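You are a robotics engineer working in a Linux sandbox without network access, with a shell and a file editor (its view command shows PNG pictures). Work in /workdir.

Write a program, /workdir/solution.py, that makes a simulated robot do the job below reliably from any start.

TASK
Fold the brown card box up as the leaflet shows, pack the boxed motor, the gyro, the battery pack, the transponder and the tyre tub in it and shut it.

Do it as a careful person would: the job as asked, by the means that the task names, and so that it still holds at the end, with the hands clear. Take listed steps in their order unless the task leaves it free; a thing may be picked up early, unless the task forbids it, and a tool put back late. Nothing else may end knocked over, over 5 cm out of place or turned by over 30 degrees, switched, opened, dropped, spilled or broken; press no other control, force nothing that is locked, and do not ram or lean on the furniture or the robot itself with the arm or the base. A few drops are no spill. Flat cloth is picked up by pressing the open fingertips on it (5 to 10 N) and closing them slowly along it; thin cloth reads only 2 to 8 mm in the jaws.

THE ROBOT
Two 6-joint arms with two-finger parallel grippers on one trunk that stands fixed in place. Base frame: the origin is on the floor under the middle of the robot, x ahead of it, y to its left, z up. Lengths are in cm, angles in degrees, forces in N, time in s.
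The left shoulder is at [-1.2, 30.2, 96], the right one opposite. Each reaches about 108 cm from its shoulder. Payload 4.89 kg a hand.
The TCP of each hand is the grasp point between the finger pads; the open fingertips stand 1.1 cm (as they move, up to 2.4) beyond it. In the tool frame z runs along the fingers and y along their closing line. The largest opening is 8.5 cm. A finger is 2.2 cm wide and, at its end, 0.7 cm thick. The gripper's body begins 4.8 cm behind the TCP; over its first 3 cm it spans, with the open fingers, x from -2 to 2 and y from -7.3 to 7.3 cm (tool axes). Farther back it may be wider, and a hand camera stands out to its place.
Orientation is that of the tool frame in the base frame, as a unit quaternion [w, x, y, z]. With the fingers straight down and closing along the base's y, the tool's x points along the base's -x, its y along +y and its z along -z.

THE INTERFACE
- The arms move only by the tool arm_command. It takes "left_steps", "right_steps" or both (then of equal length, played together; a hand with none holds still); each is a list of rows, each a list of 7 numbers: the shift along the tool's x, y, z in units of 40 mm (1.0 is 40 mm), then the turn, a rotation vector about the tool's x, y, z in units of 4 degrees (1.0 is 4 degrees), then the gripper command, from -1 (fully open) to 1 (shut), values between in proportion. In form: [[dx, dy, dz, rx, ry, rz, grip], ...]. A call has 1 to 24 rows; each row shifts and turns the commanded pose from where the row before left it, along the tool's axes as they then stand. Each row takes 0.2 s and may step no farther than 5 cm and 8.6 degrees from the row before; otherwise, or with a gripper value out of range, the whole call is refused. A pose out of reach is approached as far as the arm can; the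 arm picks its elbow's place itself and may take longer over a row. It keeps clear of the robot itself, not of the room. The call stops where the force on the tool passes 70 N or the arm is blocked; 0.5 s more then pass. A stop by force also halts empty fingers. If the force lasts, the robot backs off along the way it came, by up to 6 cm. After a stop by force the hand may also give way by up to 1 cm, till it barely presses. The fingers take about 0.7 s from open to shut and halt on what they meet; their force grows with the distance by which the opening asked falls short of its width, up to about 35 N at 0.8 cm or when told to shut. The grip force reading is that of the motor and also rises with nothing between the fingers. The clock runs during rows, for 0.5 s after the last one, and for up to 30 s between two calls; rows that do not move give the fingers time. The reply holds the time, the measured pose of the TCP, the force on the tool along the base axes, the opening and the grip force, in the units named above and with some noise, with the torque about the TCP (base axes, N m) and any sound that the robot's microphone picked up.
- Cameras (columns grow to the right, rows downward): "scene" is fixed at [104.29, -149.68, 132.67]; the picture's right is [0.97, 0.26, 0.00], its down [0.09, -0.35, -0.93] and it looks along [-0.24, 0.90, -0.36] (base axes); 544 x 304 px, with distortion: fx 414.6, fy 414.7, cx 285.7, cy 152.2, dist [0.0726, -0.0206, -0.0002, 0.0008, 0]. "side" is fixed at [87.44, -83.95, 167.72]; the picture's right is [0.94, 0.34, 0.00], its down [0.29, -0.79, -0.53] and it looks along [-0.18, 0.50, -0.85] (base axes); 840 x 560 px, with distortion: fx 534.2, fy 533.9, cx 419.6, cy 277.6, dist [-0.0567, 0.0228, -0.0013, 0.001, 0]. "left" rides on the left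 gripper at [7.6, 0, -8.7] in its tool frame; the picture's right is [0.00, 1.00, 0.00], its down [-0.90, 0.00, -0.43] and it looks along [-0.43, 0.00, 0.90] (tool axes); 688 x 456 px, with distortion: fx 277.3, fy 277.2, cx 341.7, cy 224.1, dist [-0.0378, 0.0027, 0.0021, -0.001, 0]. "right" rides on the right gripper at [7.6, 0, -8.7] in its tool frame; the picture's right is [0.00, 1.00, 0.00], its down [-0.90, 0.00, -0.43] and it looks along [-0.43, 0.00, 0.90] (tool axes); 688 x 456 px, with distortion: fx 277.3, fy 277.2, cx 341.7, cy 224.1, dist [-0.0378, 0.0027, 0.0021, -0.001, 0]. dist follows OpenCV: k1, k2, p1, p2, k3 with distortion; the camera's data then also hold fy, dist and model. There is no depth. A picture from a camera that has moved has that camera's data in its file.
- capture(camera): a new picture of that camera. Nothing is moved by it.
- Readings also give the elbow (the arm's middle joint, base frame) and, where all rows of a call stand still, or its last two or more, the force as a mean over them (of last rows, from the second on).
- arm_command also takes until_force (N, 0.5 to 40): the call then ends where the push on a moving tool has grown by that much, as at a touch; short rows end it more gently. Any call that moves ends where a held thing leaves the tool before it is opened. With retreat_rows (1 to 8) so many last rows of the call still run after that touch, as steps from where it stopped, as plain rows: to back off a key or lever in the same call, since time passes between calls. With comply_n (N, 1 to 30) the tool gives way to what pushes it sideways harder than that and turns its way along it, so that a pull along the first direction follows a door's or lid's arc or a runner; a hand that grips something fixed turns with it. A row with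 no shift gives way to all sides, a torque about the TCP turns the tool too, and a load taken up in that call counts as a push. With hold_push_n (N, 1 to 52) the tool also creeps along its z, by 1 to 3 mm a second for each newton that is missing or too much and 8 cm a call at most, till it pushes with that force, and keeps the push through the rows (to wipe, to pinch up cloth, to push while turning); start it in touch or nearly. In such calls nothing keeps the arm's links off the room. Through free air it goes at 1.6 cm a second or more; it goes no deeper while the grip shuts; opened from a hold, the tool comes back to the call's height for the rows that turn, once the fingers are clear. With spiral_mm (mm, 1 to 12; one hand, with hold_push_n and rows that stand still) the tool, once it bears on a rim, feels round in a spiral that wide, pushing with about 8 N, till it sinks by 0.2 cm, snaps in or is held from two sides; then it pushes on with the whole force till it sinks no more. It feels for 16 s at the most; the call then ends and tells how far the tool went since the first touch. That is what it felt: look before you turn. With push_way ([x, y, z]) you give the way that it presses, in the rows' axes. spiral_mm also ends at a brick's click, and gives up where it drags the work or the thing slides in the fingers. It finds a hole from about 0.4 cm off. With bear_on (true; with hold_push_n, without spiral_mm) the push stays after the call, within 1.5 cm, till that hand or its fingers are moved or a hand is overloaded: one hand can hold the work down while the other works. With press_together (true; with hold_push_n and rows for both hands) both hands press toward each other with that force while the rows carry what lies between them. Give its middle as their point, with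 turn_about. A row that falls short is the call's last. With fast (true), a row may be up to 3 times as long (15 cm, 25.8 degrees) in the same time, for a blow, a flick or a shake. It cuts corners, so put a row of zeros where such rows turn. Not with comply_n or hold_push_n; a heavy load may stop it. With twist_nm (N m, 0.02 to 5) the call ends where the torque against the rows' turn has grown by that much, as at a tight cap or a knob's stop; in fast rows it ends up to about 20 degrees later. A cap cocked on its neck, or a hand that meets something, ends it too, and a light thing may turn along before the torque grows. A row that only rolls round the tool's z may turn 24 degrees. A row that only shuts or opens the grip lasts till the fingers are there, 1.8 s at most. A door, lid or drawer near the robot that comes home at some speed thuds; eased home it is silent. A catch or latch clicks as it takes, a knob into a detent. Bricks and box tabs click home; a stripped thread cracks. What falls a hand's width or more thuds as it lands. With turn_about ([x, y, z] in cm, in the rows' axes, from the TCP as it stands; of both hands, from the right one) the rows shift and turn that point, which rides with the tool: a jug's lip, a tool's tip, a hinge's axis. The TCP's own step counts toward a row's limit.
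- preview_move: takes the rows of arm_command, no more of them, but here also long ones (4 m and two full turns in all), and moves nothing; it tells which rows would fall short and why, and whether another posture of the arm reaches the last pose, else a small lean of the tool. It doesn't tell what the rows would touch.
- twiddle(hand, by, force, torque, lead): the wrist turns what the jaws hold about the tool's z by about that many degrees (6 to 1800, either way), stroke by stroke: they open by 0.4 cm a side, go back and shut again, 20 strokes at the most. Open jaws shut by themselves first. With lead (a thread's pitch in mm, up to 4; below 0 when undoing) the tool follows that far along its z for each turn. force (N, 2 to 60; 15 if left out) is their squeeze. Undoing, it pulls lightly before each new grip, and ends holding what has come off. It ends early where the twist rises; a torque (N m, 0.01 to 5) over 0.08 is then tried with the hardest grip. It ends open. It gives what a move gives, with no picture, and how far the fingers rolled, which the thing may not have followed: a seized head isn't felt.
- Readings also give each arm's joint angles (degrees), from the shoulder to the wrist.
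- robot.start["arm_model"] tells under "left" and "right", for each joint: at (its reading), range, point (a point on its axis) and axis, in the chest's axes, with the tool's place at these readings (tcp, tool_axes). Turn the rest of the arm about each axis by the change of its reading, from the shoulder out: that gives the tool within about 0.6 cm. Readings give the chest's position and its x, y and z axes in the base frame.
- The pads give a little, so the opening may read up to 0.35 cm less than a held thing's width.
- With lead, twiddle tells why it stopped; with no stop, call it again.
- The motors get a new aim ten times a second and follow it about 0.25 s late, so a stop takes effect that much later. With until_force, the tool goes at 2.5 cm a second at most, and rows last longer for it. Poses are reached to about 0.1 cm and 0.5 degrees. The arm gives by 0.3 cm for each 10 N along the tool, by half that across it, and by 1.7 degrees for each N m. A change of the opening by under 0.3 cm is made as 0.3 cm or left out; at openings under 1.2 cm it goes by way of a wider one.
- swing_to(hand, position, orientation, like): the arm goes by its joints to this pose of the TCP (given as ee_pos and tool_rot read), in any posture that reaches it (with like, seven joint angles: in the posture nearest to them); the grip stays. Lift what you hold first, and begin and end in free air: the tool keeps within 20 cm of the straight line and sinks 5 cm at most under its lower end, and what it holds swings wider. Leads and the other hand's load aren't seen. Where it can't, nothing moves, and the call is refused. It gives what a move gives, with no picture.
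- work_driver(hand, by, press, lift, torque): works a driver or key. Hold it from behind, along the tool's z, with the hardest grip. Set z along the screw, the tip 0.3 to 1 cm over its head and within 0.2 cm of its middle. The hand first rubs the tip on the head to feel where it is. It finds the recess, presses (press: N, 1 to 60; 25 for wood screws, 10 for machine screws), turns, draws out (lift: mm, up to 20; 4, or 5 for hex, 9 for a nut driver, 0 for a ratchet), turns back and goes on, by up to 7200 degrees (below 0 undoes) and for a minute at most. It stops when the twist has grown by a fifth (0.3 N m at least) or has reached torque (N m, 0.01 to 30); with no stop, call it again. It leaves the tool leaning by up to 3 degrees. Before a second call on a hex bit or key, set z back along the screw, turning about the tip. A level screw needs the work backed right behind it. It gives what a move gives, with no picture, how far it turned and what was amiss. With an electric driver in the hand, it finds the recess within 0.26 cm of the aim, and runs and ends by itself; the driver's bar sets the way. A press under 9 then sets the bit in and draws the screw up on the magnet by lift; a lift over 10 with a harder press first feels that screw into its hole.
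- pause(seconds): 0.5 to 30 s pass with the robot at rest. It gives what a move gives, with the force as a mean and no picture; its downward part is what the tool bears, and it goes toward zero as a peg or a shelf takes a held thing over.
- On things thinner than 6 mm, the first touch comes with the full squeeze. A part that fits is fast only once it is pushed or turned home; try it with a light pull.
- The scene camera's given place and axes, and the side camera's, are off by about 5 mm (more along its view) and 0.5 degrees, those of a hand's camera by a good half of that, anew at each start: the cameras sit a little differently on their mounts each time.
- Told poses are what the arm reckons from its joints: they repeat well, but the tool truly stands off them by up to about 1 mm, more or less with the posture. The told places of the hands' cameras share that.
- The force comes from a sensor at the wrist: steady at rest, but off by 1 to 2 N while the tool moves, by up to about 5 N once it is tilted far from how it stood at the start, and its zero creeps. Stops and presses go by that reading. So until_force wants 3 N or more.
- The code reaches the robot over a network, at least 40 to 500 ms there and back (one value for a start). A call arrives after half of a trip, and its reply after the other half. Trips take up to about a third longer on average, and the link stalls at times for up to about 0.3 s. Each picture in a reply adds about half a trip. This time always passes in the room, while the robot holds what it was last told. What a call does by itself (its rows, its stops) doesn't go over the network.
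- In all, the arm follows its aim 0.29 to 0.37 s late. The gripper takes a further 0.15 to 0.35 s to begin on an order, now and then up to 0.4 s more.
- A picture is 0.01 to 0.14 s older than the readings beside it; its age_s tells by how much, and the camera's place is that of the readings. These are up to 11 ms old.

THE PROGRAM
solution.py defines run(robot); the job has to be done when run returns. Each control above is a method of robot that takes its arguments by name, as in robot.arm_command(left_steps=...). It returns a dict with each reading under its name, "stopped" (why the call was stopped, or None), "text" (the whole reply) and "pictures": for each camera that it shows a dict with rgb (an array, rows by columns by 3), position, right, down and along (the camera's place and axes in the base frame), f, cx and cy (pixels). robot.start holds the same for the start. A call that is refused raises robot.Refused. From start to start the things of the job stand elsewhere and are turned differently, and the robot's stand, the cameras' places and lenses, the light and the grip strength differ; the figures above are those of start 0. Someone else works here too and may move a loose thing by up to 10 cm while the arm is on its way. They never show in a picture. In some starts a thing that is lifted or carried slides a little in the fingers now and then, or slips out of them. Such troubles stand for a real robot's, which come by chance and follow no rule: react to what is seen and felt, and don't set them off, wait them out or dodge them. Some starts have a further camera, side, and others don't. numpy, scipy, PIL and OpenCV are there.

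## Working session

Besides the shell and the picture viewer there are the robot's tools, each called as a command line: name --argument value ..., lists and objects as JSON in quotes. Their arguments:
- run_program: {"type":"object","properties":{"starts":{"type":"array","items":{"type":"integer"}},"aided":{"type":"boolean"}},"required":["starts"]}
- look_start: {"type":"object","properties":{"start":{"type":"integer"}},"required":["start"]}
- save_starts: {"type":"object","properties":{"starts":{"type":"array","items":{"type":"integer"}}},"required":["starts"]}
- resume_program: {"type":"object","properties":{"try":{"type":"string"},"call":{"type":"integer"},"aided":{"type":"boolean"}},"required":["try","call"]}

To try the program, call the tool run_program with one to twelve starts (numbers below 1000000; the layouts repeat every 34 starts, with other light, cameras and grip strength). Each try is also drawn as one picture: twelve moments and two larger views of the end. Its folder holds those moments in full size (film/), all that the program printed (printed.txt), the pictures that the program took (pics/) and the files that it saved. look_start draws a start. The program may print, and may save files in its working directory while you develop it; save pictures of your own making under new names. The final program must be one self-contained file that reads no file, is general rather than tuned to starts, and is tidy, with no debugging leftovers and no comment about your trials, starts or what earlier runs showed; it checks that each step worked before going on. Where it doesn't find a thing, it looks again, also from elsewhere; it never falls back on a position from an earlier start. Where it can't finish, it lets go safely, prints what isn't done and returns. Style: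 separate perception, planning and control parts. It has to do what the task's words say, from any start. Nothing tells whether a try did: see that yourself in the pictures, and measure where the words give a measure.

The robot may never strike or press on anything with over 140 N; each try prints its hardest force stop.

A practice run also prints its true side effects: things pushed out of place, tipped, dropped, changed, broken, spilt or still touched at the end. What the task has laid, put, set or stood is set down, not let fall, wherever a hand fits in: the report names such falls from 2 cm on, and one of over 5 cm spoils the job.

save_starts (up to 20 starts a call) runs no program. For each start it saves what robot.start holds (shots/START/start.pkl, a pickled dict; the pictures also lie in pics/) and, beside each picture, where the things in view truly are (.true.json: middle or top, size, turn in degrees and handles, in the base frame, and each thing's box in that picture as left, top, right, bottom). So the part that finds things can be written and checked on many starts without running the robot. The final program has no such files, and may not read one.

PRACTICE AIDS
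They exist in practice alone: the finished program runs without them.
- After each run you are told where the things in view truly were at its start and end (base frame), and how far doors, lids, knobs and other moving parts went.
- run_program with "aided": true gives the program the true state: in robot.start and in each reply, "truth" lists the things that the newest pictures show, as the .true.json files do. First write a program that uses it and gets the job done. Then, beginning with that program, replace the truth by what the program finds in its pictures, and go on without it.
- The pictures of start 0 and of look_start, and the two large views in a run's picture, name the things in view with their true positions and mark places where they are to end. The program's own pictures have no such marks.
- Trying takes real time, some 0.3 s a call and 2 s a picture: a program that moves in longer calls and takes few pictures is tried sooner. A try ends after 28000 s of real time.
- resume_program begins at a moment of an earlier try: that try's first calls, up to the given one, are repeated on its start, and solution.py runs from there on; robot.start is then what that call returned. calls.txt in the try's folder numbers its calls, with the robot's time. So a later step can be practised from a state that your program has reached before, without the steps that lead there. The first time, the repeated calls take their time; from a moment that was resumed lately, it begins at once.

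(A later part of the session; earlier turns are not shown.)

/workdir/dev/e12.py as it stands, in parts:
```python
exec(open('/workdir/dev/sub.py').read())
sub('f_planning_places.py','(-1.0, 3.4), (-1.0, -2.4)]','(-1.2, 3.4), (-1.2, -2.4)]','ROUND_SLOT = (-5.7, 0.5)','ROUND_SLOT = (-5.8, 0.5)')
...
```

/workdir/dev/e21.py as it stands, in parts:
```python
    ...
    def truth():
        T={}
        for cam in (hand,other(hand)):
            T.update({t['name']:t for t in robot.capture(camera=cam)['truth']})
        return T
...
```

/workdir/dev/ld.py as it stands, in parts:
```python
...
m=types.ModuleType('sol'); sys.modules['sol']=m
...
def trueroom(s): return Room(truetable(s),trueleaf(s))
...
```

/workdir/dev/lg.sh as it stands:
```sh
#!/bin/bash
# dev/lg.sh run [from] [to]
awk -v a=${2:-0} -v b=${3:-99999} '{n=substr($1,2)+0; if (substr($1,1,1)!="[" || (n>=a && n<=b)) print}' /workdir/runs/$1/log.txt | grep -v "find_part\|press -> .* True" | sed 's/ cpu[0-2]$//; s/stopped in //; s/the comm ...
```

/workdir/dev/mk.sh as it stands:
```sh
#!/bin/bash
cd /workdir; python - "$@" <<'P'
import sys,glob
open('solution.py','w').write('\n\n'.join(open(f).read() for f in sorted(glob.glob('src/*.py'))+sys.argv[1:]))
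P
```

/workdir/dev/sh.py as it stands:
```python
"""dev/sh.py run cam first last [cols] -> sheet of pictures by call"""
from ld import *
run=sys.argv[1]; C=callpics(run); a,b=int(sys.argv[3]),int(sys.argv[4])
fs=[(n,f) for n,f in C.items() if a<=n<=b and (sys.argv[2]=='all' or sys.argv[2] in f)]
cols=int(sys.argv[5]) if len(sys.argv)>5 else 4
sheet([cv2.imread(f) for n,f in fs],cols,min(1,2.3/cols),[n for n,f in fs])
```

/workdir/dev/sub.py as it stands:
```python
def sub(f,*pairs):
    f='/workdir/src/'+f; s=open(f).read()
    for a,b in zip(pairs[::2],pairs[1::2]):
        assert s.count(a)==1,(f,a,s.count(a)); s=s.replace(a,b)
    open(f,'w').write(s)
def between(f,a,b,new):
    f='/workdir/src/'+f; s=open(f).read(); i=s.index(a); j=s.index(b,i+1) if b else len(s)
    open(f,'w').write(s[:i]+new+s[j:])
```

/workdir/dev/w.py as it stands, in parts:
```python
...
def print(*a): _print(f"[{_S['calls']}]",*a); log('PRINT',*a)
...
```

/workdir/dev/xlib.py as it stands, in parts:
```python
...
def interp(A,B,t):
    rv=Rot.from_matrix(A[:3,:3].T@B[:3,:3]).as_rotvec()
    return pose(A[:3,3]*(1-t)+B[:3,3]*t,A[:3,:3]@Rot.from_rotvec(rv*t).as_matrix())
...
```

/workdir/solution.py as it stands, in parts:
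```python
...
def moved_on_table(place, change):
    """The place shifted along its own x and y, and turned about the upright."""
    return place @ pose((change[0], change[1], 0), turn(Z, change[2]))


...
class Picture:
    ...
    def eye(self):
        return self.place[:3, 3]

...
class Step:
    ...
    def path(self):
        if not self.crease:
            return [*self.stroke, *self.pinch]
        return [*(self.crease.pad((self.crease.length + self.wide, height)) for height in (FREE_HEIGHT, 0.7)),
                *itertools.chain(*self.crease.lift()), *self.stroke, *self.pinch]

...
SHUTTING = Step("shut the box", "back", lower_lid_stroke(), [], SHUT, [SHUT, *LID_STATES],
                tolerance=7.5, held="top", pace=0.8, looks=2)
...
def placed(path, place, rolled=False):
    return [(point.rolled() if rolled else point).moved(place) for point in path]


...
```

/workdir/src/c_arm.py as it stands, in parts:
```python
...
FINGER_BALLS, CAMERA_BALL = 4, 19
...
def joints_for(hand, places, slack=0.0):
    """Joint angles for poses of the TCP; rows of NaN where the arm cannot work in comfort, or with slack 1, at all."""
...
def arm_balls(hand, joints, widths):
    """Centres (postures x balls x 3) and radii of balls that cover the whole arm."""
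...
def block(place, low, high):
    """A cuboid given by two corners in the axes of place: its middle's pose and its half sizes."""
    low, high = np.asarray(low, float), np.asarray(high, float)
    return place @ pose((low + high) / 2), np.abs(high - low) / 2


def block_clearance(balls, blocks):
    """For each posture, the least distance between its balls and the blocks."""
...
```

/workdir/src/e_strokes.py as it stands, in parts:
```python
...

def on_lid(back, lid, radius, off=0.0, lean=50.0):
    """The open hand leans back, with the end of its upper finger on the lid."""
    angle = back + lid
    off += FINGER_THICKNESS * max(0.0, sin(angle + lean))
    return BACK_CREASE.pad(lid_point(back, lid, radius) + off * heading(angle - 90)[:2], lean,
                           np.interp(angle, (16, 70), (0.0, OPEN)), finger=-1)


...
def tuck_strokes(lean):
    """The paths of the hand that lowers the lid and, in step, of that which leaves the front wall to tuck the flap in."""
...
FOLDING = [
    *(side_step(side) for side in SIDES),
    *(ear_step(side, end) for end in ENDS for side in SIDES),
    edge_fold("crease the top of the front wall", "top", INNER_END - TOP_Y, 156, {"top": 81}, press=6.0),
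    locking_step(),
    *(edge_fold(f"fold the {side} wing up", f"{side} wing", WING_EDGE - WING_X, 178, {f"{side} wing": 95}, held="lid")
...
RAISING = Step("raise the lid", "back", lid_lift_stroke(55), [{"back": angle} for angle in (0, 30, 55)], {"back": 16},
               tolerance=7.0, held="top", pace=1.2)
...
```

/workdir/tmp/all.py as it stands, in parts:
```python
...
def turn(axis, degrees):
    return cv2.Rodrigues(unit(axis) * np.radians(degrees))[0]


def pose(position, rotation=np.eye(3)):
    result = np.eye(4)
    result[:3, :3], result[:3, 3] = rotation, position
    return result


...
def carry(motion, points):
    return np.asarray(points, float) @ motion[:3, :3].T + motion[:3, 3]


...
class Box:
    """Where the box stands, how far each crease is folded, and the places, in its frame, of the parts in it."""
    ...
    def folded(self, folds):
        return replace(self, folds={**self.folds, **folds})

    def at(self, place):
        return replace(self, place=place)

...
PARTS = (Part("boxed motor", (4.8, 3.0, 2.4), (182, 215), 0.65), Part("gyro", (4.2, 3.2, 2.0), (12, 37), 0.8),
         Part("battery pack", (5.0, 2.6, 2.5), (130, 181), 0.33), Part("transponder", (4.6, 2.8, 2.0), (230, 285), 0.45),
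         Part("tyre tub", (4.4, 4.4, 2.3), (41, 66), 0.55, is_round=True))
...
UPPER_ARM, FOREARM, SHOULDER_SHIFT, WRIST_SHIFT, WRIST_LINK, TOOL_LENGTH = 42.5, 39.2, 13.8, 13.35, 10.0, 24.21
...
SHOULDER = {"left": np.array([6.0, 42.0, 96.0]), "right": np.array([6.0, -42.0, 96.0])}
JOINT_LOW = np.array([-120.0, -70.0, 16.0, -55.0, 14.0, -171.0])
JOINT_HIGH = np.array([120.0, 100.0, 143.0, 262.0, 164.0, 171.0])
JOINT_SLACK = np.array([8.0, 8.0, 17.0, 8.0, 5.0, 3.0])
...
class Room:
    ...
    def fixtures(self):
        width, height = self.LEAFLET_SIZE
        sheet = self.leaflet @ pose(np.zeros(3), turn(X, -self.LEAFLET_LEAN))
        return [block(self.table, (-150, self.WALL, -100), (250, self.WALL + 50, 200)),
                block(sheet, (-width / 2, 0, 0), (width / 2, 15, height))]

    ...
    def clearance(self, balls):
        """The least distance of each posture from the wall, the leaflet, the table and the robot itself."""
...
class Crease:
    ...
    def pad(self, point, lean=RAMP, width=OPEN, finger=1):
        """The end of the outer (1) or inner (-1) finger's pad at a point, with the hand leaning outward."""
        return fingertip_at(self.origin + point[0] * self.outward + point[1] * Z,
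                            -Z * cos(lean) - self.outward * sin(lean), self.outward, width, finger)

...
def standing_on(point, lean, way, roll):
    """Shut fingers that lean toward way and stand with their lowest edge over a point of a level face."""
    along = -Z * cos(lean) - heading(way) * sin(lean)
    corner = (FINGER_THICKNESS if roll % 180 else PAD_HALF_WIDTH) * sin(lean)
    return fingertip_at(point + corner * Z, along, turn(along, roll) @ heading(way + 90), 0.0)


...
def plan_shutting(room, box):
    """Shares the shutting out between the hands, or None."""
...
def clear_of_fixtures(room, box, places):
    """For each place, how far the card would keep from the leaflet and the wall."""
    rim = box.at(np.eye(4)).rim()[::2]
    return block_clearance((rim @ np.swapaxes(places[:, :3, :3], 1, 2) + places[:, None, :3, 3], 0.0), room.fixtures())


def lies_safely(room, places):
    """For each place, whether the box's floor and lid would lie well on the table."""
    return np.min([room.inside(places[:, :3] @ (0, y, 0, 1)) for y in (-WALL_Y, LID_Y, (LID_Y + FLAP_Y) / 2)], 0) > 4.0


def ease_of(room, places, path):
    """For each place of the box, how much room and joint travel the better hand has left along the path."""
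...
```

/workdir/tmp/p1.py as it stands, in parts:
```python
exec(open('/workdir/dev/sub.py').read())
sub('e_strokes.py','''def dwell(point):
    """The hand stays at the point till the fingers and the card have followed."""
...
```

```bash
cd /workdir/dev; grep -n "def lower_lid_stroke" -A3 ../runs/068_start26/solution.py; cat > _t.py <<'E'
exec(open('/workdir/dev/ld.py').read())
room=trueroom(26)
for k in [(42,12,114),(39.2,14.8,115),(42,8,100)]:
    place=moved_on_table(room.table,k)
    for p in placed(SHUTTING.path[:5],place,True):
        q=joints_for('right',[p.place]); centres,radii=arm_balls('right',q,p.width)
        ends = [0, 1, CAMERA_BALL]
        own = np.linalg.norm(centres[:, ends, None] - centres[:, None, -3:], axis=-1) - radii[ends, None] - radii[-3:]
        chest = [block(np.eye(4), (-11, -57, 60), (20, 57, 79.8))]
        print(k,q[0],'table',3 * ((centres[:, FINGER_BALLS:, 2] - radii[FINGER_BALLS:]).min(1) - room.top),'own',own.min()-1.5,'chest',block_clearance((centres[:, :-2], radii[:-2]), chest))
E
python _t.py; sed -n 66,150p ../src/c_arm.py
```

```text
1069:def lower_lid_stroke():
1070-    start = on_lid(12, 2, 12.8, off=1.0)
1071-    rise = [on_lid(back, 4, np.interp(back, (56, 86), (12.6, 10.5))) for back in np.linspace(16, 86, 8)]
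1072-    over = [on_lid(90, lid, radius) for lid, radius in ((10, 9.9), (20, 8.8), (30, 7.7), (38, 7.6))]
(42, 12, 114) [ 65.51  38.49 113.11 193.35 120.51 119.63] table [12.] own 55.64975364352537 chest [6.32]
(42, 12, 114) [ 64.1   50.56 109.25 202.17 119.56 118.42] table [5.72] own 56.83110425573243 chest [0.52]
(42, 12, 114) [ 62.11  52.35 105.69 201.2  118.22 116.76] table [4.22] own 58.78357406251017 chest [-0.11]
(42, 12, 114) [ 61.69  48.06 105.99 197.38 117.93 116.41] table [12.] own 59.18420997910292 chest [3.44]
(42, 12, 114) [ 61.31  45.57 105.72 194.75 117.66 116.09] table [12.] own 59.65718565147175 chest [5.65]
(39.2, 14.8, 115) [ 68.74  39.4  110.52 190.65 121.98 121.6 ] table [12.] own 57.12498749122358 chest [5.04]
(39.2, 14.8, 115) [ 67.32  51.15 106.78 199.32 121.05 120.34] table [5.72] own 58.26479503773662 chest [0.68]
(39.2, 14.8, 115) [ 65.3   52.97 103.29 198.52 119.7  118.59] table [4.22] own 60.154023911768334 chest [0.04]
(39.2, 14.8, 115) [ 64.86  48.8  103.58 194.83 119.41 118.22] table [12.] own 60.54161042400875 chest [3.58]
(39.2, 14.8, 115) [ 64.47  46.38 103.31 192.3  119.14 117.89] table [12.] own 61.0008193066742 chest [5.79]
(42, 8, 100) [ 71.84  41.11 102.32 172.78 132.48 140.21] table [12.] own 58.601915920339096 chest [4.91]
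(42, 8, 100) [ 70.17  51.72  99.9  182.27 131.65 138.27] table [5.72] own 60.3420551819368 chest [2.03]
(42, 8, 100) [ 67.76  53.38  97.57 183.4  130.39 135.55] table [4.22] own 62.05733188973305 chest [1.74]
(42, 8, 100) [ 67.23  49.47  97.93 180.22 130.1  134.96] table [12.] own 61.934397038041425 chest [5.24]
(42, 8, 100) [ 66.76  47.19  97.79 178.13 129.84 134.44] table [12.] own 61.844423088406515 chest [6.72]


def refined(path, step, angle):
    return refined_together([path], step, angle)[0]


def arm_plane(hand, swivel):
    """The way that the arm points, and the way from it to the robot's middle."""
    angle = MIRROR[hand] * swivel
    zero = np.zeros_like(angle)
    return (np.stack([cos(angle), sin(angle), zero], -1),
            MIRROR[hand] * np.stack([-sin(angle), cos(angle), zero], -1))


def arm_chain(hand, joints):
    """Points and directions along the arm, and the TCP's poses, for rows of six joint angles."""
    out, inward = arm_plane(hand, joints[:, 0])

    def pointing(angle):
        return out * sin(angle)[:, None] + Z * cos(angle)[:, None]

    pitch = joints[:, 1] + joints[:, 2] - joints[:, 3] + 90
    link = pointing(pitch)
    elbow = SHOULDER[hand] + UPPER_ARM * pointing(joints[:, 1])
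    wrist = elbow + FOREARM * pointing(joints[:, 1] + joints[:, 2])
    along = pointing(pitch + 90) * sin(joints[:, 4:5]) + inward * cos(joints[:, 4:5])
    roll = MIRROR[hand] * joints[:, 5:6]
    x_axis = -link * cos(roll) - np.cross(along, link) * sin(roll)
    places = np.tile(np.eye(4), (len(joints), 1, 1))
    places[:, :3, :3] = np.stack([x_axis, np.cross(along, x_axis), along], -1)
    places[:, :3, 3] = wrist + WRIST_SHIFT * inward + WRIST_LINK * link + TOOL_LENGTH * along
    return elbow, wrist, inward, link, places


def joints_for(hand, places, slack=0.0):
    """Joint angles for poses of the TCP; rows of NaN where the arm cannot work in comfort, or with slack 1, at all."""
    places = np.asarray(places)
    along = places[:, :3, 2]
    centre = places[:, :3, 3] - TOOL_LENGTH * along - SHOULDER[hand]
    with np.errstate(invalid="ignore"):
        aside = np.arcsin(WRIST_SHIFT / np.hypot(centre[:, 0], centre[:, 1]))
        swivel = np.degrees(MIRROR[hand] * np.arctan2(centre[:, 1], centre[:, 0]) - aside)
        out, inward = arm_plane(hand, swivel)
        pitch = np.degrees(np.arctan2((along * out).sum(1), along[:, 2])) - 90
        link = out * sin(pitch)[:, None] + Z * cos(pitch)[:, None]
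        wrist = centre - WRIST_LINK * link
        ahead, above = (wrist * out).sum(1), wrist[:, 2]
        straightness = (ahead ** 2 + above ** 2 - UPPER_ARM ** 2 - FOREARM ** 2) / (2 * UPPER_ARM * FOREARM)
        elbow = np.degrees(np.arccos(np.where(straightness < 1.04, np.minimum(straightness, 1), np.nan)))
        lift = np.degrees(np.arctan2(ahead, above)
                          - np.arctan2(FOREARM * sin(elbow), UPPER_ARM + FOREARM * cos(elbow)))
        x_axis = places[:, :3, 0]
        roll = np.arctan2(-(x_axis * np.cross(along, link)).sum(1), -(x_axis * link).sum(1))
        joints = np.stack([swivel, lift, elbow, (lift + elbow - pitch + 166.5) % 360 - 76.5,
                           np.degrees(np.arccos((along * inward).sum(1))),
                           MIRROR[hand] * np.degrees(roll)], -1)
        spare = np.minimum(joints - JOINT_LOW, JOINT_HIGH - joints) + slack * JOINT_SLACK
        fine = (spare > 0).all(1) & (ahead > 20 - 2 * slack)
    joints[~fine] = np.nan
    return joints


def gripper_balls(widths):
    """Balls in the tool frame that cover the gripper and its camera; the fingers come first."""
    half, tip = widths / 2, tip_length(widths)
    knuckle, crank = (half + 1.7, tip - 5.2), (5.6 + 0.24 * half, -6.4 - 0.56 * half)
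    paired = [(half + 0.5, tip - 1.0, 1.15), (half + 0.9, tip - 3.0, 1.4), (*knuckle, 1.7), (*crank, 1.3),
              ((knuckle[0] + crank[0]) / 2, (knuckle[1] + crank[1]) / 2, 1.5), (2.0, -7.2, 2.4)]
    balls = [(0, side * y, z, radius) for y, z, radius in paired for side in (1, -1)]
    balls += [(0, 0, z, 4.1) for z in (-11.5, -15.0, -19.5, -24.2, -28.0)]
    balls += [(-4.4, 0, -10.3, 2.6), (5.2, 0, -11.3, 1.4), (8.3, 0, -10.0, 2.3)]
    centres = np.stack([np.stack(np.broadcast_arrays(widths, *ball[:3])[1:], -1) for ball in balls], 1)
    return centres, np.array([ball[3] for ball in balls])


def arm_balls(hand, joints, widths):
    """Centres (postures x balls x 3) and radii of balls that cover the whole arm."""
    elbow, wrist, inward, link, places = arm_chain(hand, joints)
    local, radii = gripper_balls(np.broadcast_to(np.asarray(widths, float), len(joints)))
    gripper = np.einsum("nij,nkj->nki", places[:, :3, :3], local) + places[:, None, :3, 3]
    shoulder = np.broadcast_to(SHOULDER[hand], elbow.shape)
    links = [(wrist + WRIST_SHIFT * inward + at * link, 4.2) for at in (-2.5, 2.0, 6.0)]
    links += [(wrist + at * inward, 4.3) for at in (-2.5, 3.0, 8.0)]
    links += [(wrist + share * (elbow - wrist), 4.6) for share in np.arange(0.14, 0.9, 0.14)]
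    links += [(elbow + at * inward, 6.4) for at in (0.0, 6.0, 12.5, 18.7)]
```

```bash
cd /workdir/dev; cat > _e.py <<'E'
exec(open('/workdir/dev/sub.py').read())
sub('e_strokes.py','''def on_lid(back, lid, radius, off=0.0, lean=50.0):''','''def on_lid(back, lid, radius, off=0.0):''','''    angle = back + lid
    off +=''','''    angle = back + lid
    lean = np.interp(angle, (8, 36), (43, 50))
    off +=''')
E
python _e.py; cat > _t.py <<'E'
exec(open('/workdir/dev/ld.py').read())
import time
for st in (26,11):
    room=trueroom(st); t=truth(st)['brown card box']
    box=Box(pose([*t['centre'][:2],74],turn(Z,t['yaw'])))
    for s in FOLDING+[RAISING]: box=box.folded(s.result)
    for u in range(36,54,3):
      row=''
      for v in (8,11,14,17):
        for a in (10,15,20,25,30,35,40):
            place=moved_on_table(room.table,(u,v,90+a))
            ok=lies_safely(room,place[None])[0] and clear_of_fixtures(room,box,place[None])[0]>1
            e=min(ease_of(room,place[None],p)[0] for p in [SHUTTING.path,*tuck_strokes(25)]) if ok else -9
            row+=' ' if not ok else ('#' if plan_shutting(room,box.at(place)) else '.') if e>0.5 else '_'
        row+='|'
      print(st,u,row,flush=True)
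E
timeout 550 python _t.py
```

```text
26 36 _      |___    |____#  |____###|
26 39 _      |_.#    |_.###  |_..####|
26 42 .      |..#    |..###  |__...##|
26 45 .      |.##    |..###  |.......|
26 48 .      |.##    |.....  |.......|
26 51 .      |...    |.....  |.......|
11 36 _      |___    |____#  |____###|
11 39 _      |_.#    |_.###  |_.#####|
11 42 #      |.##    |.####  |..#####|
11 45 #      |###    |.####  |..#####|
11 48 #      |###    |.####  |...####|
11 51 #      |.##    |.####  |.......|
```

```bash
cd /workdir; dev/mk.sh dev/w.py; python -c "import ast;ast.parse(open('solution.py').read())"
```

```text
(no output)
```

run_program --starts '[11,26,32,33]' --aided true

```text
start 11: the program ran to its end; ended at 1650 s after 594 calls; force stops 0; side effects: none; picture: runs/084_start11/film.png
truly, at the start (base frame, cm): brown card box middle [72.3, 32.9, 74.1], turned 104.0 degrees; boxed motor middle [102.1, 21.6, 75.2], turned 38.0 degrees; brown card box inside top [72.2, 32.9, 74.3], turned 104.0 degrees; gyro middle [102.4, 51.8, 75.0], turned 118.0 degrees; battery pack middle [100.2, 41.8, 75.2], turned -46.0 degrees; transponder middle [34.1, 39.9, 75.0], turned -54.0 degrees; tyre tub middle [34.9, 23.9, 75.1], turned 136.0 degrees; brown card box left lid wing middle [55.8, 17.4, 74.1], turned to 0.0 degrees (shut 90.0, open 0.0); brown card box left back ear middle [65.6, 18.7, 74.1], turned to 0.0 degrees (shut 90.0, open 0.0); brown card box right lid wing middle [50.5, 39.0, 74.1], turned to 0.0 degrees (shut 90.0, open 0.0); brown card box left side middle [75.3, 21.1, 74.1], turned to 0.0 degrees (shut 90.0, open 0.0); brown card box lid middle [53.5, 28.2, 74.1], turned to 0.0 degrees (shut 90.0, open 0.0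); brown card box right back ear middle [59.7, 42.4, 74.1], turned to 0.0 degrees (shut 90.0, open 0.0); card box leaflet middle [70.0, 57.0, 88.5], turned 0.0 degrees; brown card box lid flap middle [44.7, 26.1, 74.1], turned to 0.0 degrees (shut 90.0, open 0.0); brown card box back wall middle [62.6, 30.5, 74.1], turned to -0.0 degrees (shut 90.0, open 0.0)
truly, at the end (base frame, cm): brown card box middle [61.5, 29.3, 74.1], turned 109.0 degrees; boxed motor middle [62.6, 33.8, 75.5], turned 20.0 degrees; brown card box inside top [61.3, 29.2, 74.3], turned 109.0 degrees; gyro middle [64.1, 28.8, 75.3], turned -161.0 degrees; battery pack middle [58.4, 27.1, 75.5], turned 19.0 degrees; transponder middle [57.0, 32.0, 75.3], turned 19.0 degrees; tyre tub middle [62.8, 23.8, 75.4], turned 123.0 degrees; brown card box lid middle [60.8, 29.0, 79.0], turned to 94.1 degrees (shut 90.0, open 0.0); brown card box wall top middle [68.2, 31.6, 79.3], turned to 87.7 degrees (shut 90.0, open 0.0); brown card box right lid wing middle [58.0, 37.6, 77.1], turned to 95.4 degrees (shut 90.0, open 0.0); brown card box right side middle [58.2, 38.4, 76.7], turned to 89.5 degrees (shut 90.0, open 0.0); brown card box right back ear middle [52.5, 33.3, 76.7], turned to 89.7 degrees (shut 90.0, open 0.0); brown card box right front ear middle [65.9, 38.0, 76.7], turned to 89.6 degrees (shut 90.0, open 0.0); brown card box back wall middle [54.4, 26.8, 76.7], turned to 87.7 degrees (shut 90.0, open 0.0); brown card box lid flap middle [67.4, 31.4, 76.7], turned to 84.5 degrees (shut 90.0, open 0.0); brown card box inner wall middle [67.8, 31.5, 76.8], turned to 92.6 degrees (shut 90.0, open 0.0)
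truly, parts that move: brown card box left lid wing turns from 90 (shut) to 0 (open) degrees: 0 at the start, 0 to 166 on the way, 95.1 at the end; brown card box left back ear turns from 90 (shut) to 0 (open) degrees: 0 at the start, -30.3 to 163.8 on the way, 89.7 at the end; brown card box right lid wing turns from 90 (shut) to 0 (open) degrees: 0 at the start, 0 to 166.5 on the way, 95.4 at the end; brown card box left side turns from 90 (shut) to 0 (open) degrees: 0 at the start, 0 to 145.7 on the way, 89.5 at the end; brown card box lid turns from 90 (shut) to 0 (open) degrees: 0 at the start, -0.5 to 94.1 on the way, 94.1 at the end; brown card box right back ear turns from 90 (shut) to 0 (open) degrees: 0 at the start, -34 to 162.6 on the way, 89.7 at the end; brown card box lid flap turns from 90 (shut) to 0 (open) degrees: 0 at the start, 0 to 93.6 on the way, 84.5 at the end; brown card box back wall turns from 90 (shut) to 0 (open) degrees: -0 at the start, -0.2 to 90.5 on the way, 87.7 at the end
[418] Mishap: the fingers did not close on the battery pack.
[594] The box is folded, packed and shut.

start 26: the program ran to its end; ended at 1549 s after 585 calls; force stops 0; side effects: none; picture: runs/084_start26/film.png
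truly, at the start (base frame, cm): brown card box middle [73.4, 38.1, 74.1], turned 99.0 degrees; boxed motor middle [103.8, 25.7, 75.2], turned -127.0 degrees; brown card box inside top [73.2, 38.1, 74.3], turned 99.0 degrees; gyro middle [101.4, 54.7, 75.0], turned 35.0 degrees; battery pack middle [98.6, 62.8, 75.2], turned -40.0 degrees; transponder middle [32.6, 55.5, 75.0], turned 93.0 degrees; tyre tub middle [35.3, 36.9, 75.1], turned 73.0 degrees; brown card box right lid wing middle [52.1, 45.9, 74.1], turned to 0.0 degrees (shut 90.0, open 0.0); brown card box left lid wing middle [55.7, 24.0, 74.1], turned to 0.0 degrees (shut 90.0, open 0.0); brown card box lid flap middle [45.4, 33.5, 74.1], turned to 0.0 degrees (shut 90.0, open 0.0); brown card box left back ear middle [65.6, 24.5, 74.1], turned to 0.0 degrees (shut 90.0, open 0.0); brown card box lid middle [54.2, 35.0, 74.1], turned to 0.0 degrees (shut 90.0, open 0.0); brown card box right back ear middle [61.7, 48.6, 74.1], turned to 0.0 degrees (shut 90.0, open 0.0); card box leaflet middle [70.0, 62.0, 88.5], turned 0.0 degrees; brown card box back wall middle [63.6, 36.5, 74.1], turned to -0.0 degrees (shut 90.0, open 0.0); brown card box left side middle [75.4, 26.1, 74.1], turned to 0.0 degrees (shut 90.0, open 0.0)
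truly, at the end (base frame, cm): brown card box middle [61.0, 34.3, 74.1], turned 116.0 degrees; boxed motor middle [58.5, 31.7, 75.5], turned -153.0 degrees; brown card box inside top [60.9, 34.2, 74.3], turned 116.0 degrees; gyro middle [61.4, 39.0, 75.3], turned 26.0 degrees; battery pack middle [63.8, 34.1, 75.5], turned 27.0 degrees; transponder middle [56.1, 36.3, 75.3], turned 27.0 degrees; tyre tub middle [63.5, 28.7, 75.4], turned 88.0 degrees; brown card box lid middle [60.4, 34.0, 79.1], turned to 93.3 degrees (shut 90.0, open 0.0); brown card box wall top middle [67.4, 37.5, 79.3], turned to 88.5 degrees (shut 90.0, open 0.0); brown card box right lid wing middle [56.6, 42.2, 77.2], turned to 95.1 degrees (shut 90.0, open 0.0); brown card box right side middle [56.7, 43.0, 76.7], turned to 89.4 degrees (shut 90.0, open 0.0); brown card box right back ear middle [51.7, 37.3, 76.7], turned to 89.4 degrees (shut 90.0, open 0.0); brown card box right front ear middle [64.4, 43.5, 76.7], turned to 89.6 degrees (shut 90.0, open 0.0); brown card box lid flap middle [66.7, 37.1, 76.9], turned to 85.5 degrees (shut 90.0, open 0.0); brown card box inner wall middle [67.1, 37.3, 76.8], turned to 91.6 degrees (shut 90.0, open 0.0); brown card box back wall middle [54.3, 31.0, 76.7], turned to 87.6 degrees (shut 90.0, open 0.0)
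truly, parts that move: brown card box right lid wing turns from 90 (shut) to 0 (open) degrees: 0 at the start, 0 to 165.7 on the way, 95.1 at the end; brown card box left lid wing turns from 90 (shut) to 0 (open) degrees: 0 at the start, -0.6 to 165.8 on the way, 94.9 at the end; brown card box lid flap turns from 90 (shut) to 0 (open) degrees: 0 at the start, 0 to 94.3 on the way, 85.5 at the end; brown card box left back ear turns from 90 (shut) to 0 (open) degrees: 0 at the start, -39.2 to 164.6 on the way, 89.5 at the end; brown card box lid turns from 90 (shut) to 0 (open) degrees: 0 at the start, -0.6 to 93.3 on the way, 93.3 at the end; brown card box right back ear turns from 90 (shut) to 0 (open) degrees: 0 at the start, -41.4 to 162.1 on the way, 89.4 at the end; brown card box back wall turns from 90 (shut) to 0 (open) degrees: -0 at the start, -0.2 to 90.6 on the way, 87.6 at the end; brown card box left side turns from 90 (shut) to 0 (open) degrees: 0 at the start, 0 to 147.4 on the way, 89.8 at the end
[585] The box is folded, packed and shut.

start 32: the program ran to its end; ended at 1502 s after 512 calls; force stops 0; side effects: none; picture: runs/084_start32/film.png
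truly, at the start (base frame, cm): brown card box middle [79.0, -34.7, 74.1], turned 32.0 degrees; boxed motor middle [89.4, -57.6, 75.2], turned 105.0 degrees; brown card box inside top [78.9, -34.5, 74.3], turned 32.0 degrees; gyro middle [103.1, -47.1, 75.0], turned -84.0 degrees; battery pack middle [110.8, -49.8, 75.2], turned 105.0 degrees; transponder middle [54.9, 4.8, 75.0], turned -128.0 degrees; tyre tub middle [58.4, -0.5, 75.1], turned -140.0 degrees; brown card box lid flap middle [64.0, -10.5, 74.1], turned to 0.0 degrees (shut 90.0, open 0.0); brown card box left back ear middle [63.4, -32.7, 74.1], turned to 0.0 degrees (shut 90.0, open 0.0); brown card box left side middle [68.6, -41.1, 74.1], turned to 0.0 degrees (shut 90.0, open 0.0); brown card box lid middle [68.7, -18.2, 74.1], turned to 0.0 degrees (shut 90.0, open 0.0); brown card box left lid wing middle [59.1, -23.8, 74.1], turned to 0.0 degrees (shut 90.0, open 0.0); brown card box right lid wing middle [78.0, -12.0, 74.1], turned to 0.0 degrees (shut 90.0, open 0.0); card box leaflet middle [89.8, -9.1, 88.5], turned -45.0 degrees; brown card box left front ear middle [73.9, -49.6, 74.1], turned to -0.0 degrees (shut 90.0, open 0.0); brown card box back wall middle [73.7, -26.2, 74.1], turned to -0.0 degrees (shut 90.0, open 0.0)
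truly, at the end (base frame, cm): brown card box middle [67.4, -28.3, 74.1], turned 41.0 degrees; boxed motor middle [72.1, -27.6, 75.5], turned 131.0 degrees; brown card box inside top [67.3, -28.1, 74.3], turned 41.0 degrees; gyro middle [64.5, -26.4, 75.3], turned -48.0 degrees; battery pack middle [68.3, -31.0, 75.5], turned 130.0 degrees; transponder middle [68.5, -22.9, 75.3], turned -49.0 degrees; tyre tub middle [62.4, -31.6, 75.4], turned -136.0 degrees; brown card box lid middle [67.0, -27.7, 79.0], turned to 94.6 degrees (shut 90.0, open 0.0); brown card box wall top middle [72.1, -33.7, 79.3], turned to 86.7 degrees (shut 90.0, open 0.0); brown card box right lid wing middle [74.0, -22.0, 77.0], turned to 95.6 degrees (shut 90.0, open 0.0); brown card box right side middle [74.8, -22.0, 76.7], turned to 89.6 degrees (shut 90.0, open 0.0); brown card box right front ear middle [77.2, -29.3, 76.7], turned to 89.6 degrees (shut 90.0, open 0.0); brown card box inner wall middle [71.8, -33.4, 76.8], turned to 93.5 degrees (shut 90.0, open 0.0); brown card box lid flap middle [71.5, -33.1, 76.6], turned to 84.0 degrees (shut 90.0, open 0.0); brown card box right back ear middle [68.0, -18.5, 76.7], turned to 89.8 degrees (shut 90.0, open 0.0); brown card box front wall middle [72.3, -33.9, 76.7], turned to 89.5 degrees (shut 90.0, open 0.0)
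truly, parts that move: brown card box lid flap turns from 90 (shut) to 0 (open) degrees: 0 at the start, 0 to 94 on the way, 84 at the end; brown card box left back ear turns from 90 (shut) to 0 (open) degrees: 0 at the start, -27.1 to 161.6 on the way, 89.8 at the end; brown card box left side turns from 90 (shut) to 0 (open) degrees: 0 at the start, 0 to 144.9 on the way, 89.6 at the end; brown card box lid turns from 90 (shut) to 0 (open) degrees: 0 at the start, -0.6 to 94.6 on the way, 94.6 at the end; brown card box left lid wing turns from 90 (shut) to 0 (open) degrees: 0 at the start, 0 to 167.1 on the way, 95.4 at the end; brown card box right lid wing turns from 90 (shut) to 0 (open) degrees: 0 at the start, 0 to 167.4 on the way, 95.6 at the end; brown card box left front ear turns from 90 (shut) to 0 (open) degrees: -0 at the start, -27.1 to 167.1 on the way, 89.6 at the end; brown card box back wall turns from 90 (shut) to 0 (open) degrees: -0 at the start, -0.2 to 90.5 on the way, 87.7 at the end
[446] Mishap: the part slipped out of the fingers.
[512] The box is folded, packed and shut.

start 33: the program ran to its end; ended at 1355 s after 507 calls; force stops 1, the hardest at 70 N; side effects: none; picture: runs/084_start33/film.png
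truly, at the start (base frame, cm): brown card box middle [76.3, -32.4, 74.1], turned 66.0 degrees; boxed motor middle [89.8, -58.8, 75.2], turned -60.0 degrees; brown card box inside top [76.2, -32.3, 74.3], turned 66.0 degrees; gyro middle [105.5, -42.9, 75.0], turned 43.0 degrees; battery pack middle [111.1, -51.5, 75.2], turned -173.0 degrees; transponder middle [66.3, 5.6, 75.0], turned 25.0 degrees; tyre tub middle [47.7, -7.3, 75.1], turned 32.0 degrees; brown card box right lid wing middle [63.0, -14.0, 74.1], turned to 0.0 degrees (shut 90.0, open 0.0); brown card box lid flap middle [50.5, -20.6, 74.1], turned to 0.0 degrees (shut 90.0, open 0.0); brown card box left back ear middle [62.2, -39.4, 74.1], turned to 0.0 degrees (shut 90.0, open 0.0); brown card box left lid wing middle [53.7, -34.3, 74.1], turned to 0.0 degrees (shut 90.0, open 0.0); brown card box right back ear middle [72.3, -17.1, 74.1], turned to 0.0 degrees (shut 90.0, open 0.0); brown card box lid middle [58.6, -24.3, 74.1], turned to -0.0 degrees (shut 90.0, open 0.0); brown card box left side middle [71.3, -43.5, 74.1], turned to 0.0 degrees (shut 90.0, open 0.0); card box leaflet middle [89.8, -9.1, 88.5], turned -45.0 degrees; brown card box back wall middle [67.2, -28.2, 74.1], turned to -0.0 degrees (shut 90.0, open 0.0)
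truly, at the end (base frame, cm): brown card box middle [66.3, -25.4, 74.1], turned 50.0 degrees; boxed motor middle [70.8, -23.8, 75.5], turned -40.0 degrees; brown card box inside top [66.2, -25.3, 74.3], turned 50.0 degrees; gyro middle [63.1, -23.8, 75.3], turned -41.0 degrees; battery pack middle [66.9, -28.1, 75.5], turned 140.0 degrees; transponder middle [65.9, -19.9, 75.3], turned -40.0 degrees; tyre tub middle [61.8, -29.3, 75.4], turned 35.0 degrees; brown card box lid middle [65.8, -24.9, 79.1], turned to 93.5 degrees (shut 90.0, open 0.0); brown card box right lid wing middle [71.8, -18.2, 77.2], turned to 95.4 degrees (shut 90.0, open 0.0); brown card box right back ear middle [65.3, -15.6, 76.7], turned to 89.5 degrees (shut 90.0, open 0.0); brown card box back wall middle [60.6, -20.5, 76.7], turned to 87.6 degrees (shut 90.0, open 0.0); brown card box wall top middle [71.7, -30.0, 79.3], turned to 87.6 degrees (shut 90.0, open 0.0); brown card box right side middle [72.6, -18.0, 76.7], turned to 89.8 degrees (shut 90.0, open 0.0); brown card box lid flap middle [71.1, -29.5, 76.9], turned to 85.4 degrees (shut 90.0, open 0.0); brown card box right front ear middle [76.1, -24.9, 76.7], turned to 89.6 degrees (shut 90.0, open 0.0); brown card box inner wall middle [71.5, -29.8, 76.8], turned to 92.3 degrees (shut 90.0, open 0.0)
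truly, parts that move: brown card box right lid wing turns from 90 (shut) to 0 (open) degrees: 0 at the start, 0 to 165.7 on the way, 95.4 at the end; brown card box lid flap turns from 90 (shut) to 0 (open) degrees: 0 at the start, 0 to 94.3 on the way, 85.4 at the end; brown card box left back ear turns from 90 (shut) to 0 (open) degrees: 0 at the start, -45 to 166.2 on the way, 89.5 at the end; brown card box left lid wing turns from 90 (shut) to 0 (open) degrees: 0 at the start, -0.2 to 166.3 on the way, 95.7 at the end; brown card box right back ear turns from 90 (shut) to 0 (open) degrees: 0 at the start, -35.3 to 162.4 on the way, 89.5 at the end; brown card box lid turns from 90 (shut) to 0 (open) degrees: -0 at the start, -0.6 to 93.5 on the way, 93.5 at the end; brown card box left side turns from 90 (shut) to 0 (open) degrees: 0 at the start, -0.1 to 148.7 on the way, 89.7 at the end; brown card box back wall turns from 90 (shut) to 0 (open) degrees: -0 at the start, -0.2 to 90.6 on the way, 87.6 at the end
[26] Mishap: stopped in row 18 (right hand): the force on the tool passed its limit at 70 N (the readings are from after the stop); the commanded pose is now the measured one.
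[507] The box is folded, packed and shut.
```

```bash
cd /workdir; W=200 dev/lg.sh 084_start33 14 40 | cut -c1-200; grep -c "STOP.*limit" runs/06[68]*/log.txt runs/07[08]*/log.txt | grep -v ":0"; grep -h "FORCE" runs/06[68]*/log.txt runs/07[08]*/log.txt runs/084*/log.txt | head; python dev/sh.py 084_start33 all 20 32 4 >/dev/null; ls runs/084_start33/film | head -20
```

```text
[15 60s] STOP row 8 (left hand): the force on the tool changed by as much as was asked; {left: ([-1.,  0.,  1.])}
[16 62s] grip -> left 5.3 got 5.37
[18 64s] carry_out -> tyre tub err [-0.14  0.03] 75
[18 64s] slide right from (57.1,16.1,111)
[21 72s] check_place -> right boxerr [-0.09  0.  ] 0.0
[26 84s] STOP row 18 (right hand): the force on the tool passed its limit at 70 N (the readings are from after the stop); {right: ([-1.,  1.,  4.])}
[26 84s] slide TROUBLE row 18 (right hand): the force on the tool passed its limit at 70 N (the readings are from after the stop); the commanded pose is now the measured one
[26 84s] settle_in TROUBLE row 18 (right hand): the force on the tool passed its limit at 70 N (the readings are from after the stop); the commanded pose is now the measured one
[26 84s] PRINT Mishap: row 18 (right hand): the force on the tool passed its limit at 70 N (the readings are from after the stop); the commanded pose is now the measured one.
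[28 87s] grip -> right 8.5 got 8.7
[33 99s] survey -> boxerr [-0.05 -0.11] -0.3 at (52.3,14.7,100) boxed motor err [0.06 0.15] -1; gyro err [-0.34 -0.03] -1; battery pack err [-0.26 -0.22] -6; transponder err [0.14 0.11] 3; tyre tub er
[33 99s] plan_place -> 13 steps (44.0,13.5,95) cpu14
[33 99s] slide right from (52.3,14.7,100)
[35 120s] check_place -> right boxerr [-0.05 -0.11] -0.3
runs/068_start0/log.txt:1
runs/070_start24/log.txt:1
runs/070_start27/log.txt:1
runs/070_start45/log.txt:1
00_0s.png
01_57s.png
02_99s.png
03_166s.png
04_238s.png
05_342s.png
06_428s.png
07_592s.png
08_819s.png
09_1012s.png
10_1191s.png
11_1355s.png
```

```bash
cd /workdir/dev; cat > _t.py <<'E'
exec(open('/workdir/dev/ld.py').read())
for st in (4,28,11,26):
    t=truth(st); room=trueroom(st)
    print(st,'leaflet',room.leaflet[:3,3],[(n[:7],np.array(t[n]['centre'][:2]),t[n]['yaw']) for n in ['brown card box']+[p.name for p in PARTS]])
print([(p.name,p.size) for p in PARTS], SHOULDER, UPPER_ARM,FOREARM,WRIST_SHIFT,WRIST_LINK,TOOL_LENGTH,JOINT_LOW,JOINT_HIGH,JOINT_SLACK)
E
python _t.py; python - <<'E'
import cv2,numpy as np
ims=[cv2.imread(f'/workdir/shots/{s}/pics/000_{c}.png') for s in (4,28) for c in ('scene','side')]
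ims=[cv2.resize(i,(760,int(760*i.shape[0]/i.shape[1]))) if i is not None else np.zeros((10,760,3),np.uint8) for i in ims]
H=max(i.shape[0] for i in ims); ims=[np.pad(i,((0,H-i.shape[0]),(0,0),(0,0))) for i in ims]
cv2.imwrite('/workdir/tmp/m.png',np.vstack([np.hstack(ims[:2]),np.hstack(ims[2:])]))
E
```

```text
4 leaflet [70.  49.8 74. ] [('brown c', array([75.1, 33.1]), 99.0), ('boxed m', array([94.5, 22.4]), 107.0), ('gyro', array([104.6,  30.8]), -155.0), ('battery', array([108.6,  56.4]), -29.0), ('transpo', array([36.6, 42.4]), 0.0), ('tyre tu', array([35.2, 32.6]), -156.0)]
28 leaflet [70.  49.9 74. ] [('brown c', array([76. , 32.9]), 85.0), ('boxed m', array([104.8,  23.6]), 146.0), ('gyro', array([107.4,  55.2]), -15.0), ('battery', array([102.9,  31.3]), 45.0), ('transpo', array([45.1, 21.5]), 47.0), ('tyre tu', array([39. , 39.7]), 80.0)]
11 leaflet [70.  49.8 74. ] [('brown c', array([72.3, 32.9]), 104.0), ('boxed m', array([102.1,  21.6]), 38.0), ('gyro', array([102.4,  51.8]), 118.0), ('battery', array([100.2,  41.8]), -46.0), ('transpo', array([34.1, 39.9]), -54.0), ('tyre tu', array([34.9, 23.9]), 136.0)]
26 leaflet [70.  54.8 74. ] [('brown c', array([73.4, 38.1]), 99.0), ('boxed m', array([103.8,  25.7]), -127.0), ('gyro', array([101.4,  54.7]), 35.0), ('battery', array([98.6, 62.8]), -40.0), ('transpo', array([32.6, 55.5]), 93.0), ('tyre tu', array([35.3, 36.9]), 73.0)]
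[('boxed motor', (4.8, 3.0, 2.4)), ('gyro', (4.2, 3.2, 2.0)), ('battery pack', (5.0, 2.6, 2.5)), ('transponder', (4.6, 2.8, 2.0)), ('tyre tub', (4.4, 4.4, 2.3))] {'left': array([ 6., 42., 96.]), 'right': array([  6., -42.,  96.])} 42.5 39.2 13.35 10.0 24.21 [-120.  -70.   16.  -55.   14. -171.] [120. 100. 143. 262. 164. 171.] [ 8.  8. 17.  8.  5.  3.]
```

View /workdir/tmp/m.png

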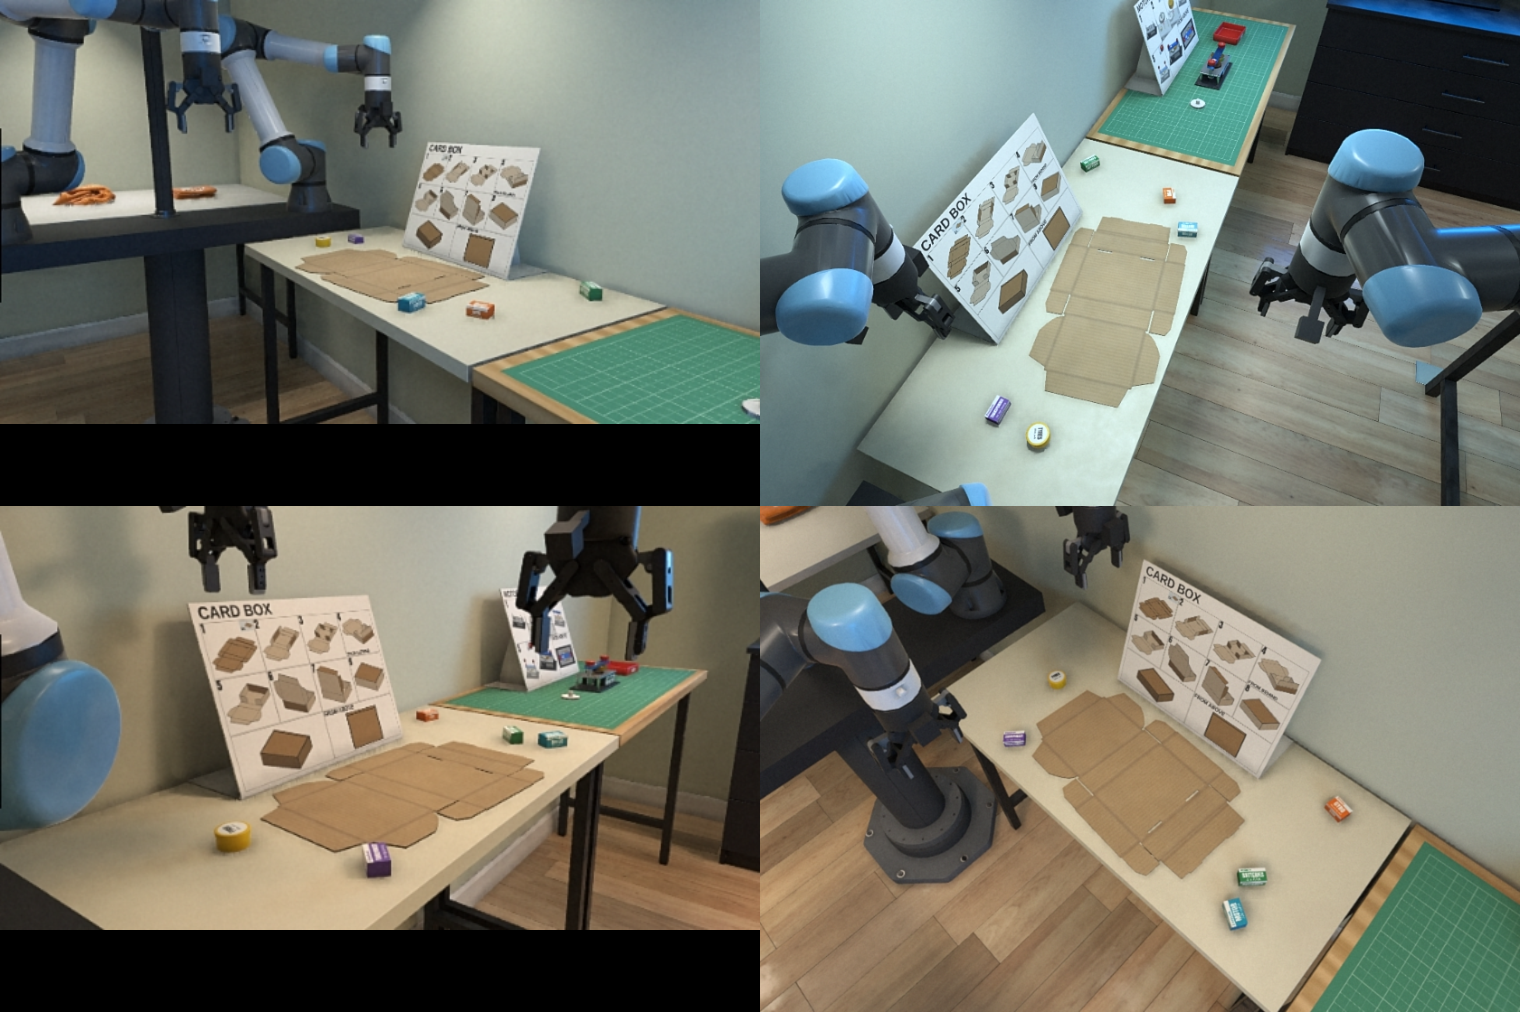

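```bash
cd /workdir/dev; cat > _t.py <<'E'
exec(open('/workdir/dev/ld.py').read())
d=pickle.load(open('/workdir/shots/4/start.pkl','rb'))
a=d['arm_model']['left']
print({k:v for k,v in a.items() if k!='joints'})
for j in a.get('joints',[]): print(j)
print(d['left_joint angles'])
for st,name in ((4,'battery pack'),(28,'gyro')):
    t=truth(st)[name]; room=trueroom(st); part=[p for p in PARTS if p.name==name][0]
    start=pose([*t['centre'][:2],74],turn(Z,t['yaw']))
    inset = np.array(part.size[:2]) / 2 - 0.6
    spots = [carry(start, (*(inset * side), part.size[2])) for side in itertools.product((-1, 0, 1), repeat=2)]
    spots.sort(key=lambda p:p[0]+0.5*p[1]); spots=spots[:3]
    keys = list(itertools.product(spots, range(30, 89, 3), np.arange(150, 290, 3), (0,90,180,270)))
    T=np.array([standing_on(*k).place for k in keys])
    J=joints_for('left',T,slack=1.0); f=np.flatnonzero(np.isfinite(J[:,0]))
    B=arm_balls('left',J[f],0.0); c=room.clearance(B)
    for i in np.argsort(-c)[:4]:
        b=(B[0][i:i+1],B[1]); w,l=[[block_clearance((b[0][:,k:k+1],b[1][k:k+1]),[x])[0] for k in range(len(b[1]))] for x in room.fixtures()]
        print(st,c[i],keys[f[i]],J[f[i]],'wall',np.argmin(w),min(w),'leaf',np.argmin(l),min(l),b[0][0,np.argmin(l)])
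E
python _t.py
```

```text
{'at': [-37.86, -25.6, 0.0, 127.1, 101.49, 90.02, -37.89], 'range': [[-170.0, 170.0], [-95.0, 112.0], [0.0, 0.0], [2.0, 164.0], [-66.0, 273.0], [-170.0, 170.0], [-175.0, 175.0]], 'point': [[6.0, 42.0, 0.0], [14.47, 31.1, 0.0], [14.47, 31.1, 0.0], [-8.07, 30.18, 38.33], [22.26, 53.75, 30.51], [30.05, 43.72, 30.51], [37.94, 49.86, 20.51]], 'axis': [[0.0, 0.0, -1.0], [-0.6137, 0.7895, 0.0], [0.0, 0.0, 0.0], [-0.6137, 0.7895, 0.0], [0.6137, -0.7895, 0.0], [0.7895, 0.6137, -0.0003], [0.0004, 0.0, 1.0]], 'slides': [False, False, False, False, False, False, False], 'tcp': [37.94, 49.86, 6.3], 'tool_axes': [[-1.0, 0.0005, 0.0004], [0.0005, 1.0, 0.0], [-0.0004, 0.0, -1.0]]}
[-37.9, -25.6, 0.0, 127.1, 101.5, 90.0, -37.9]
4 -2.7233581534913585 (array([106.6 ,  56.71,  76.5 ]), 54, np.int64(243), 180) [ -5.61  96.2    0.   132.77 132.96  42.58] wall 0 7.901692154079951 leaf 23 -2.7233581534913585 [86.59 52.42 87.17]
4 -2.7233581534913585 (array([106.6 ,  56.71,  76.5 ]), 54, np.int64(243), 0) [  -5.61   96.2     0.    132.77  132.96 -137.42] wall 1 7.901692154079951 leaf 23 -2.7233581534913585 [86.59 52.42 87.17]
4 -2.818043854859245 (array([106.6 ,  56.71,  76.5 ]), 54, np.int64(243), 270) [ -5.61  96.43   0.   132.99 132.96 -47.42] wall 0 7.870253683690022 leaf 23 -2.818043854859245 [86.55 52.42 86.85]
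4 -2.818043854859245 (array([106.6 ,  56.71,  76.5 ]), 54, np.int64(243), 90) [ -5.61  96.43   0.   132.99 132.96 132.58] wall 1 7.870253683690022 leaf 23 -2.818043854859245 [86.55 52.42 86.85]
28 -0.27215721801539683 (array([105.69,  54.62,  76.  ]), 57, np.int64(246), 0) [  -3.52   97.22    0.    132.65  138.05 -133.73] wall 1 10.036660407405376 leaf 23 -0.27215721801539683 [86.75 49.48 85.73]
28 -0.27215721801539683 (array([105.69,  54.62,  76.  ]), 57, np.int64(246), 180) [ -3.52  97.22   0.   132.65 138.05  46.27] wall 0 10.036660407405376 leaf 23 -0.27215721801539683 [86.75 49.48 85.73]
28 -0.3707111727037242 (array([105.69,  54.62,  76.  ]), 57, np.int64(246), 90) [ -3.52  97.45   0.   132.89 138.05 136.27] wall 1 9.99383865807401 leaf 23 -0.3707111727037242 [86.7  49.47 85.41]
28 -0.3707111727037242 (array([105.69,  54.62,  76.  ]), 57, np.int64(246), 270) [ -3.52  97.45   0.   132.89 138.05 -43.73] wall 0 9.99383865807401 leaf 23 -0.3707111727037242 [86.7  49.47 85.41]
```

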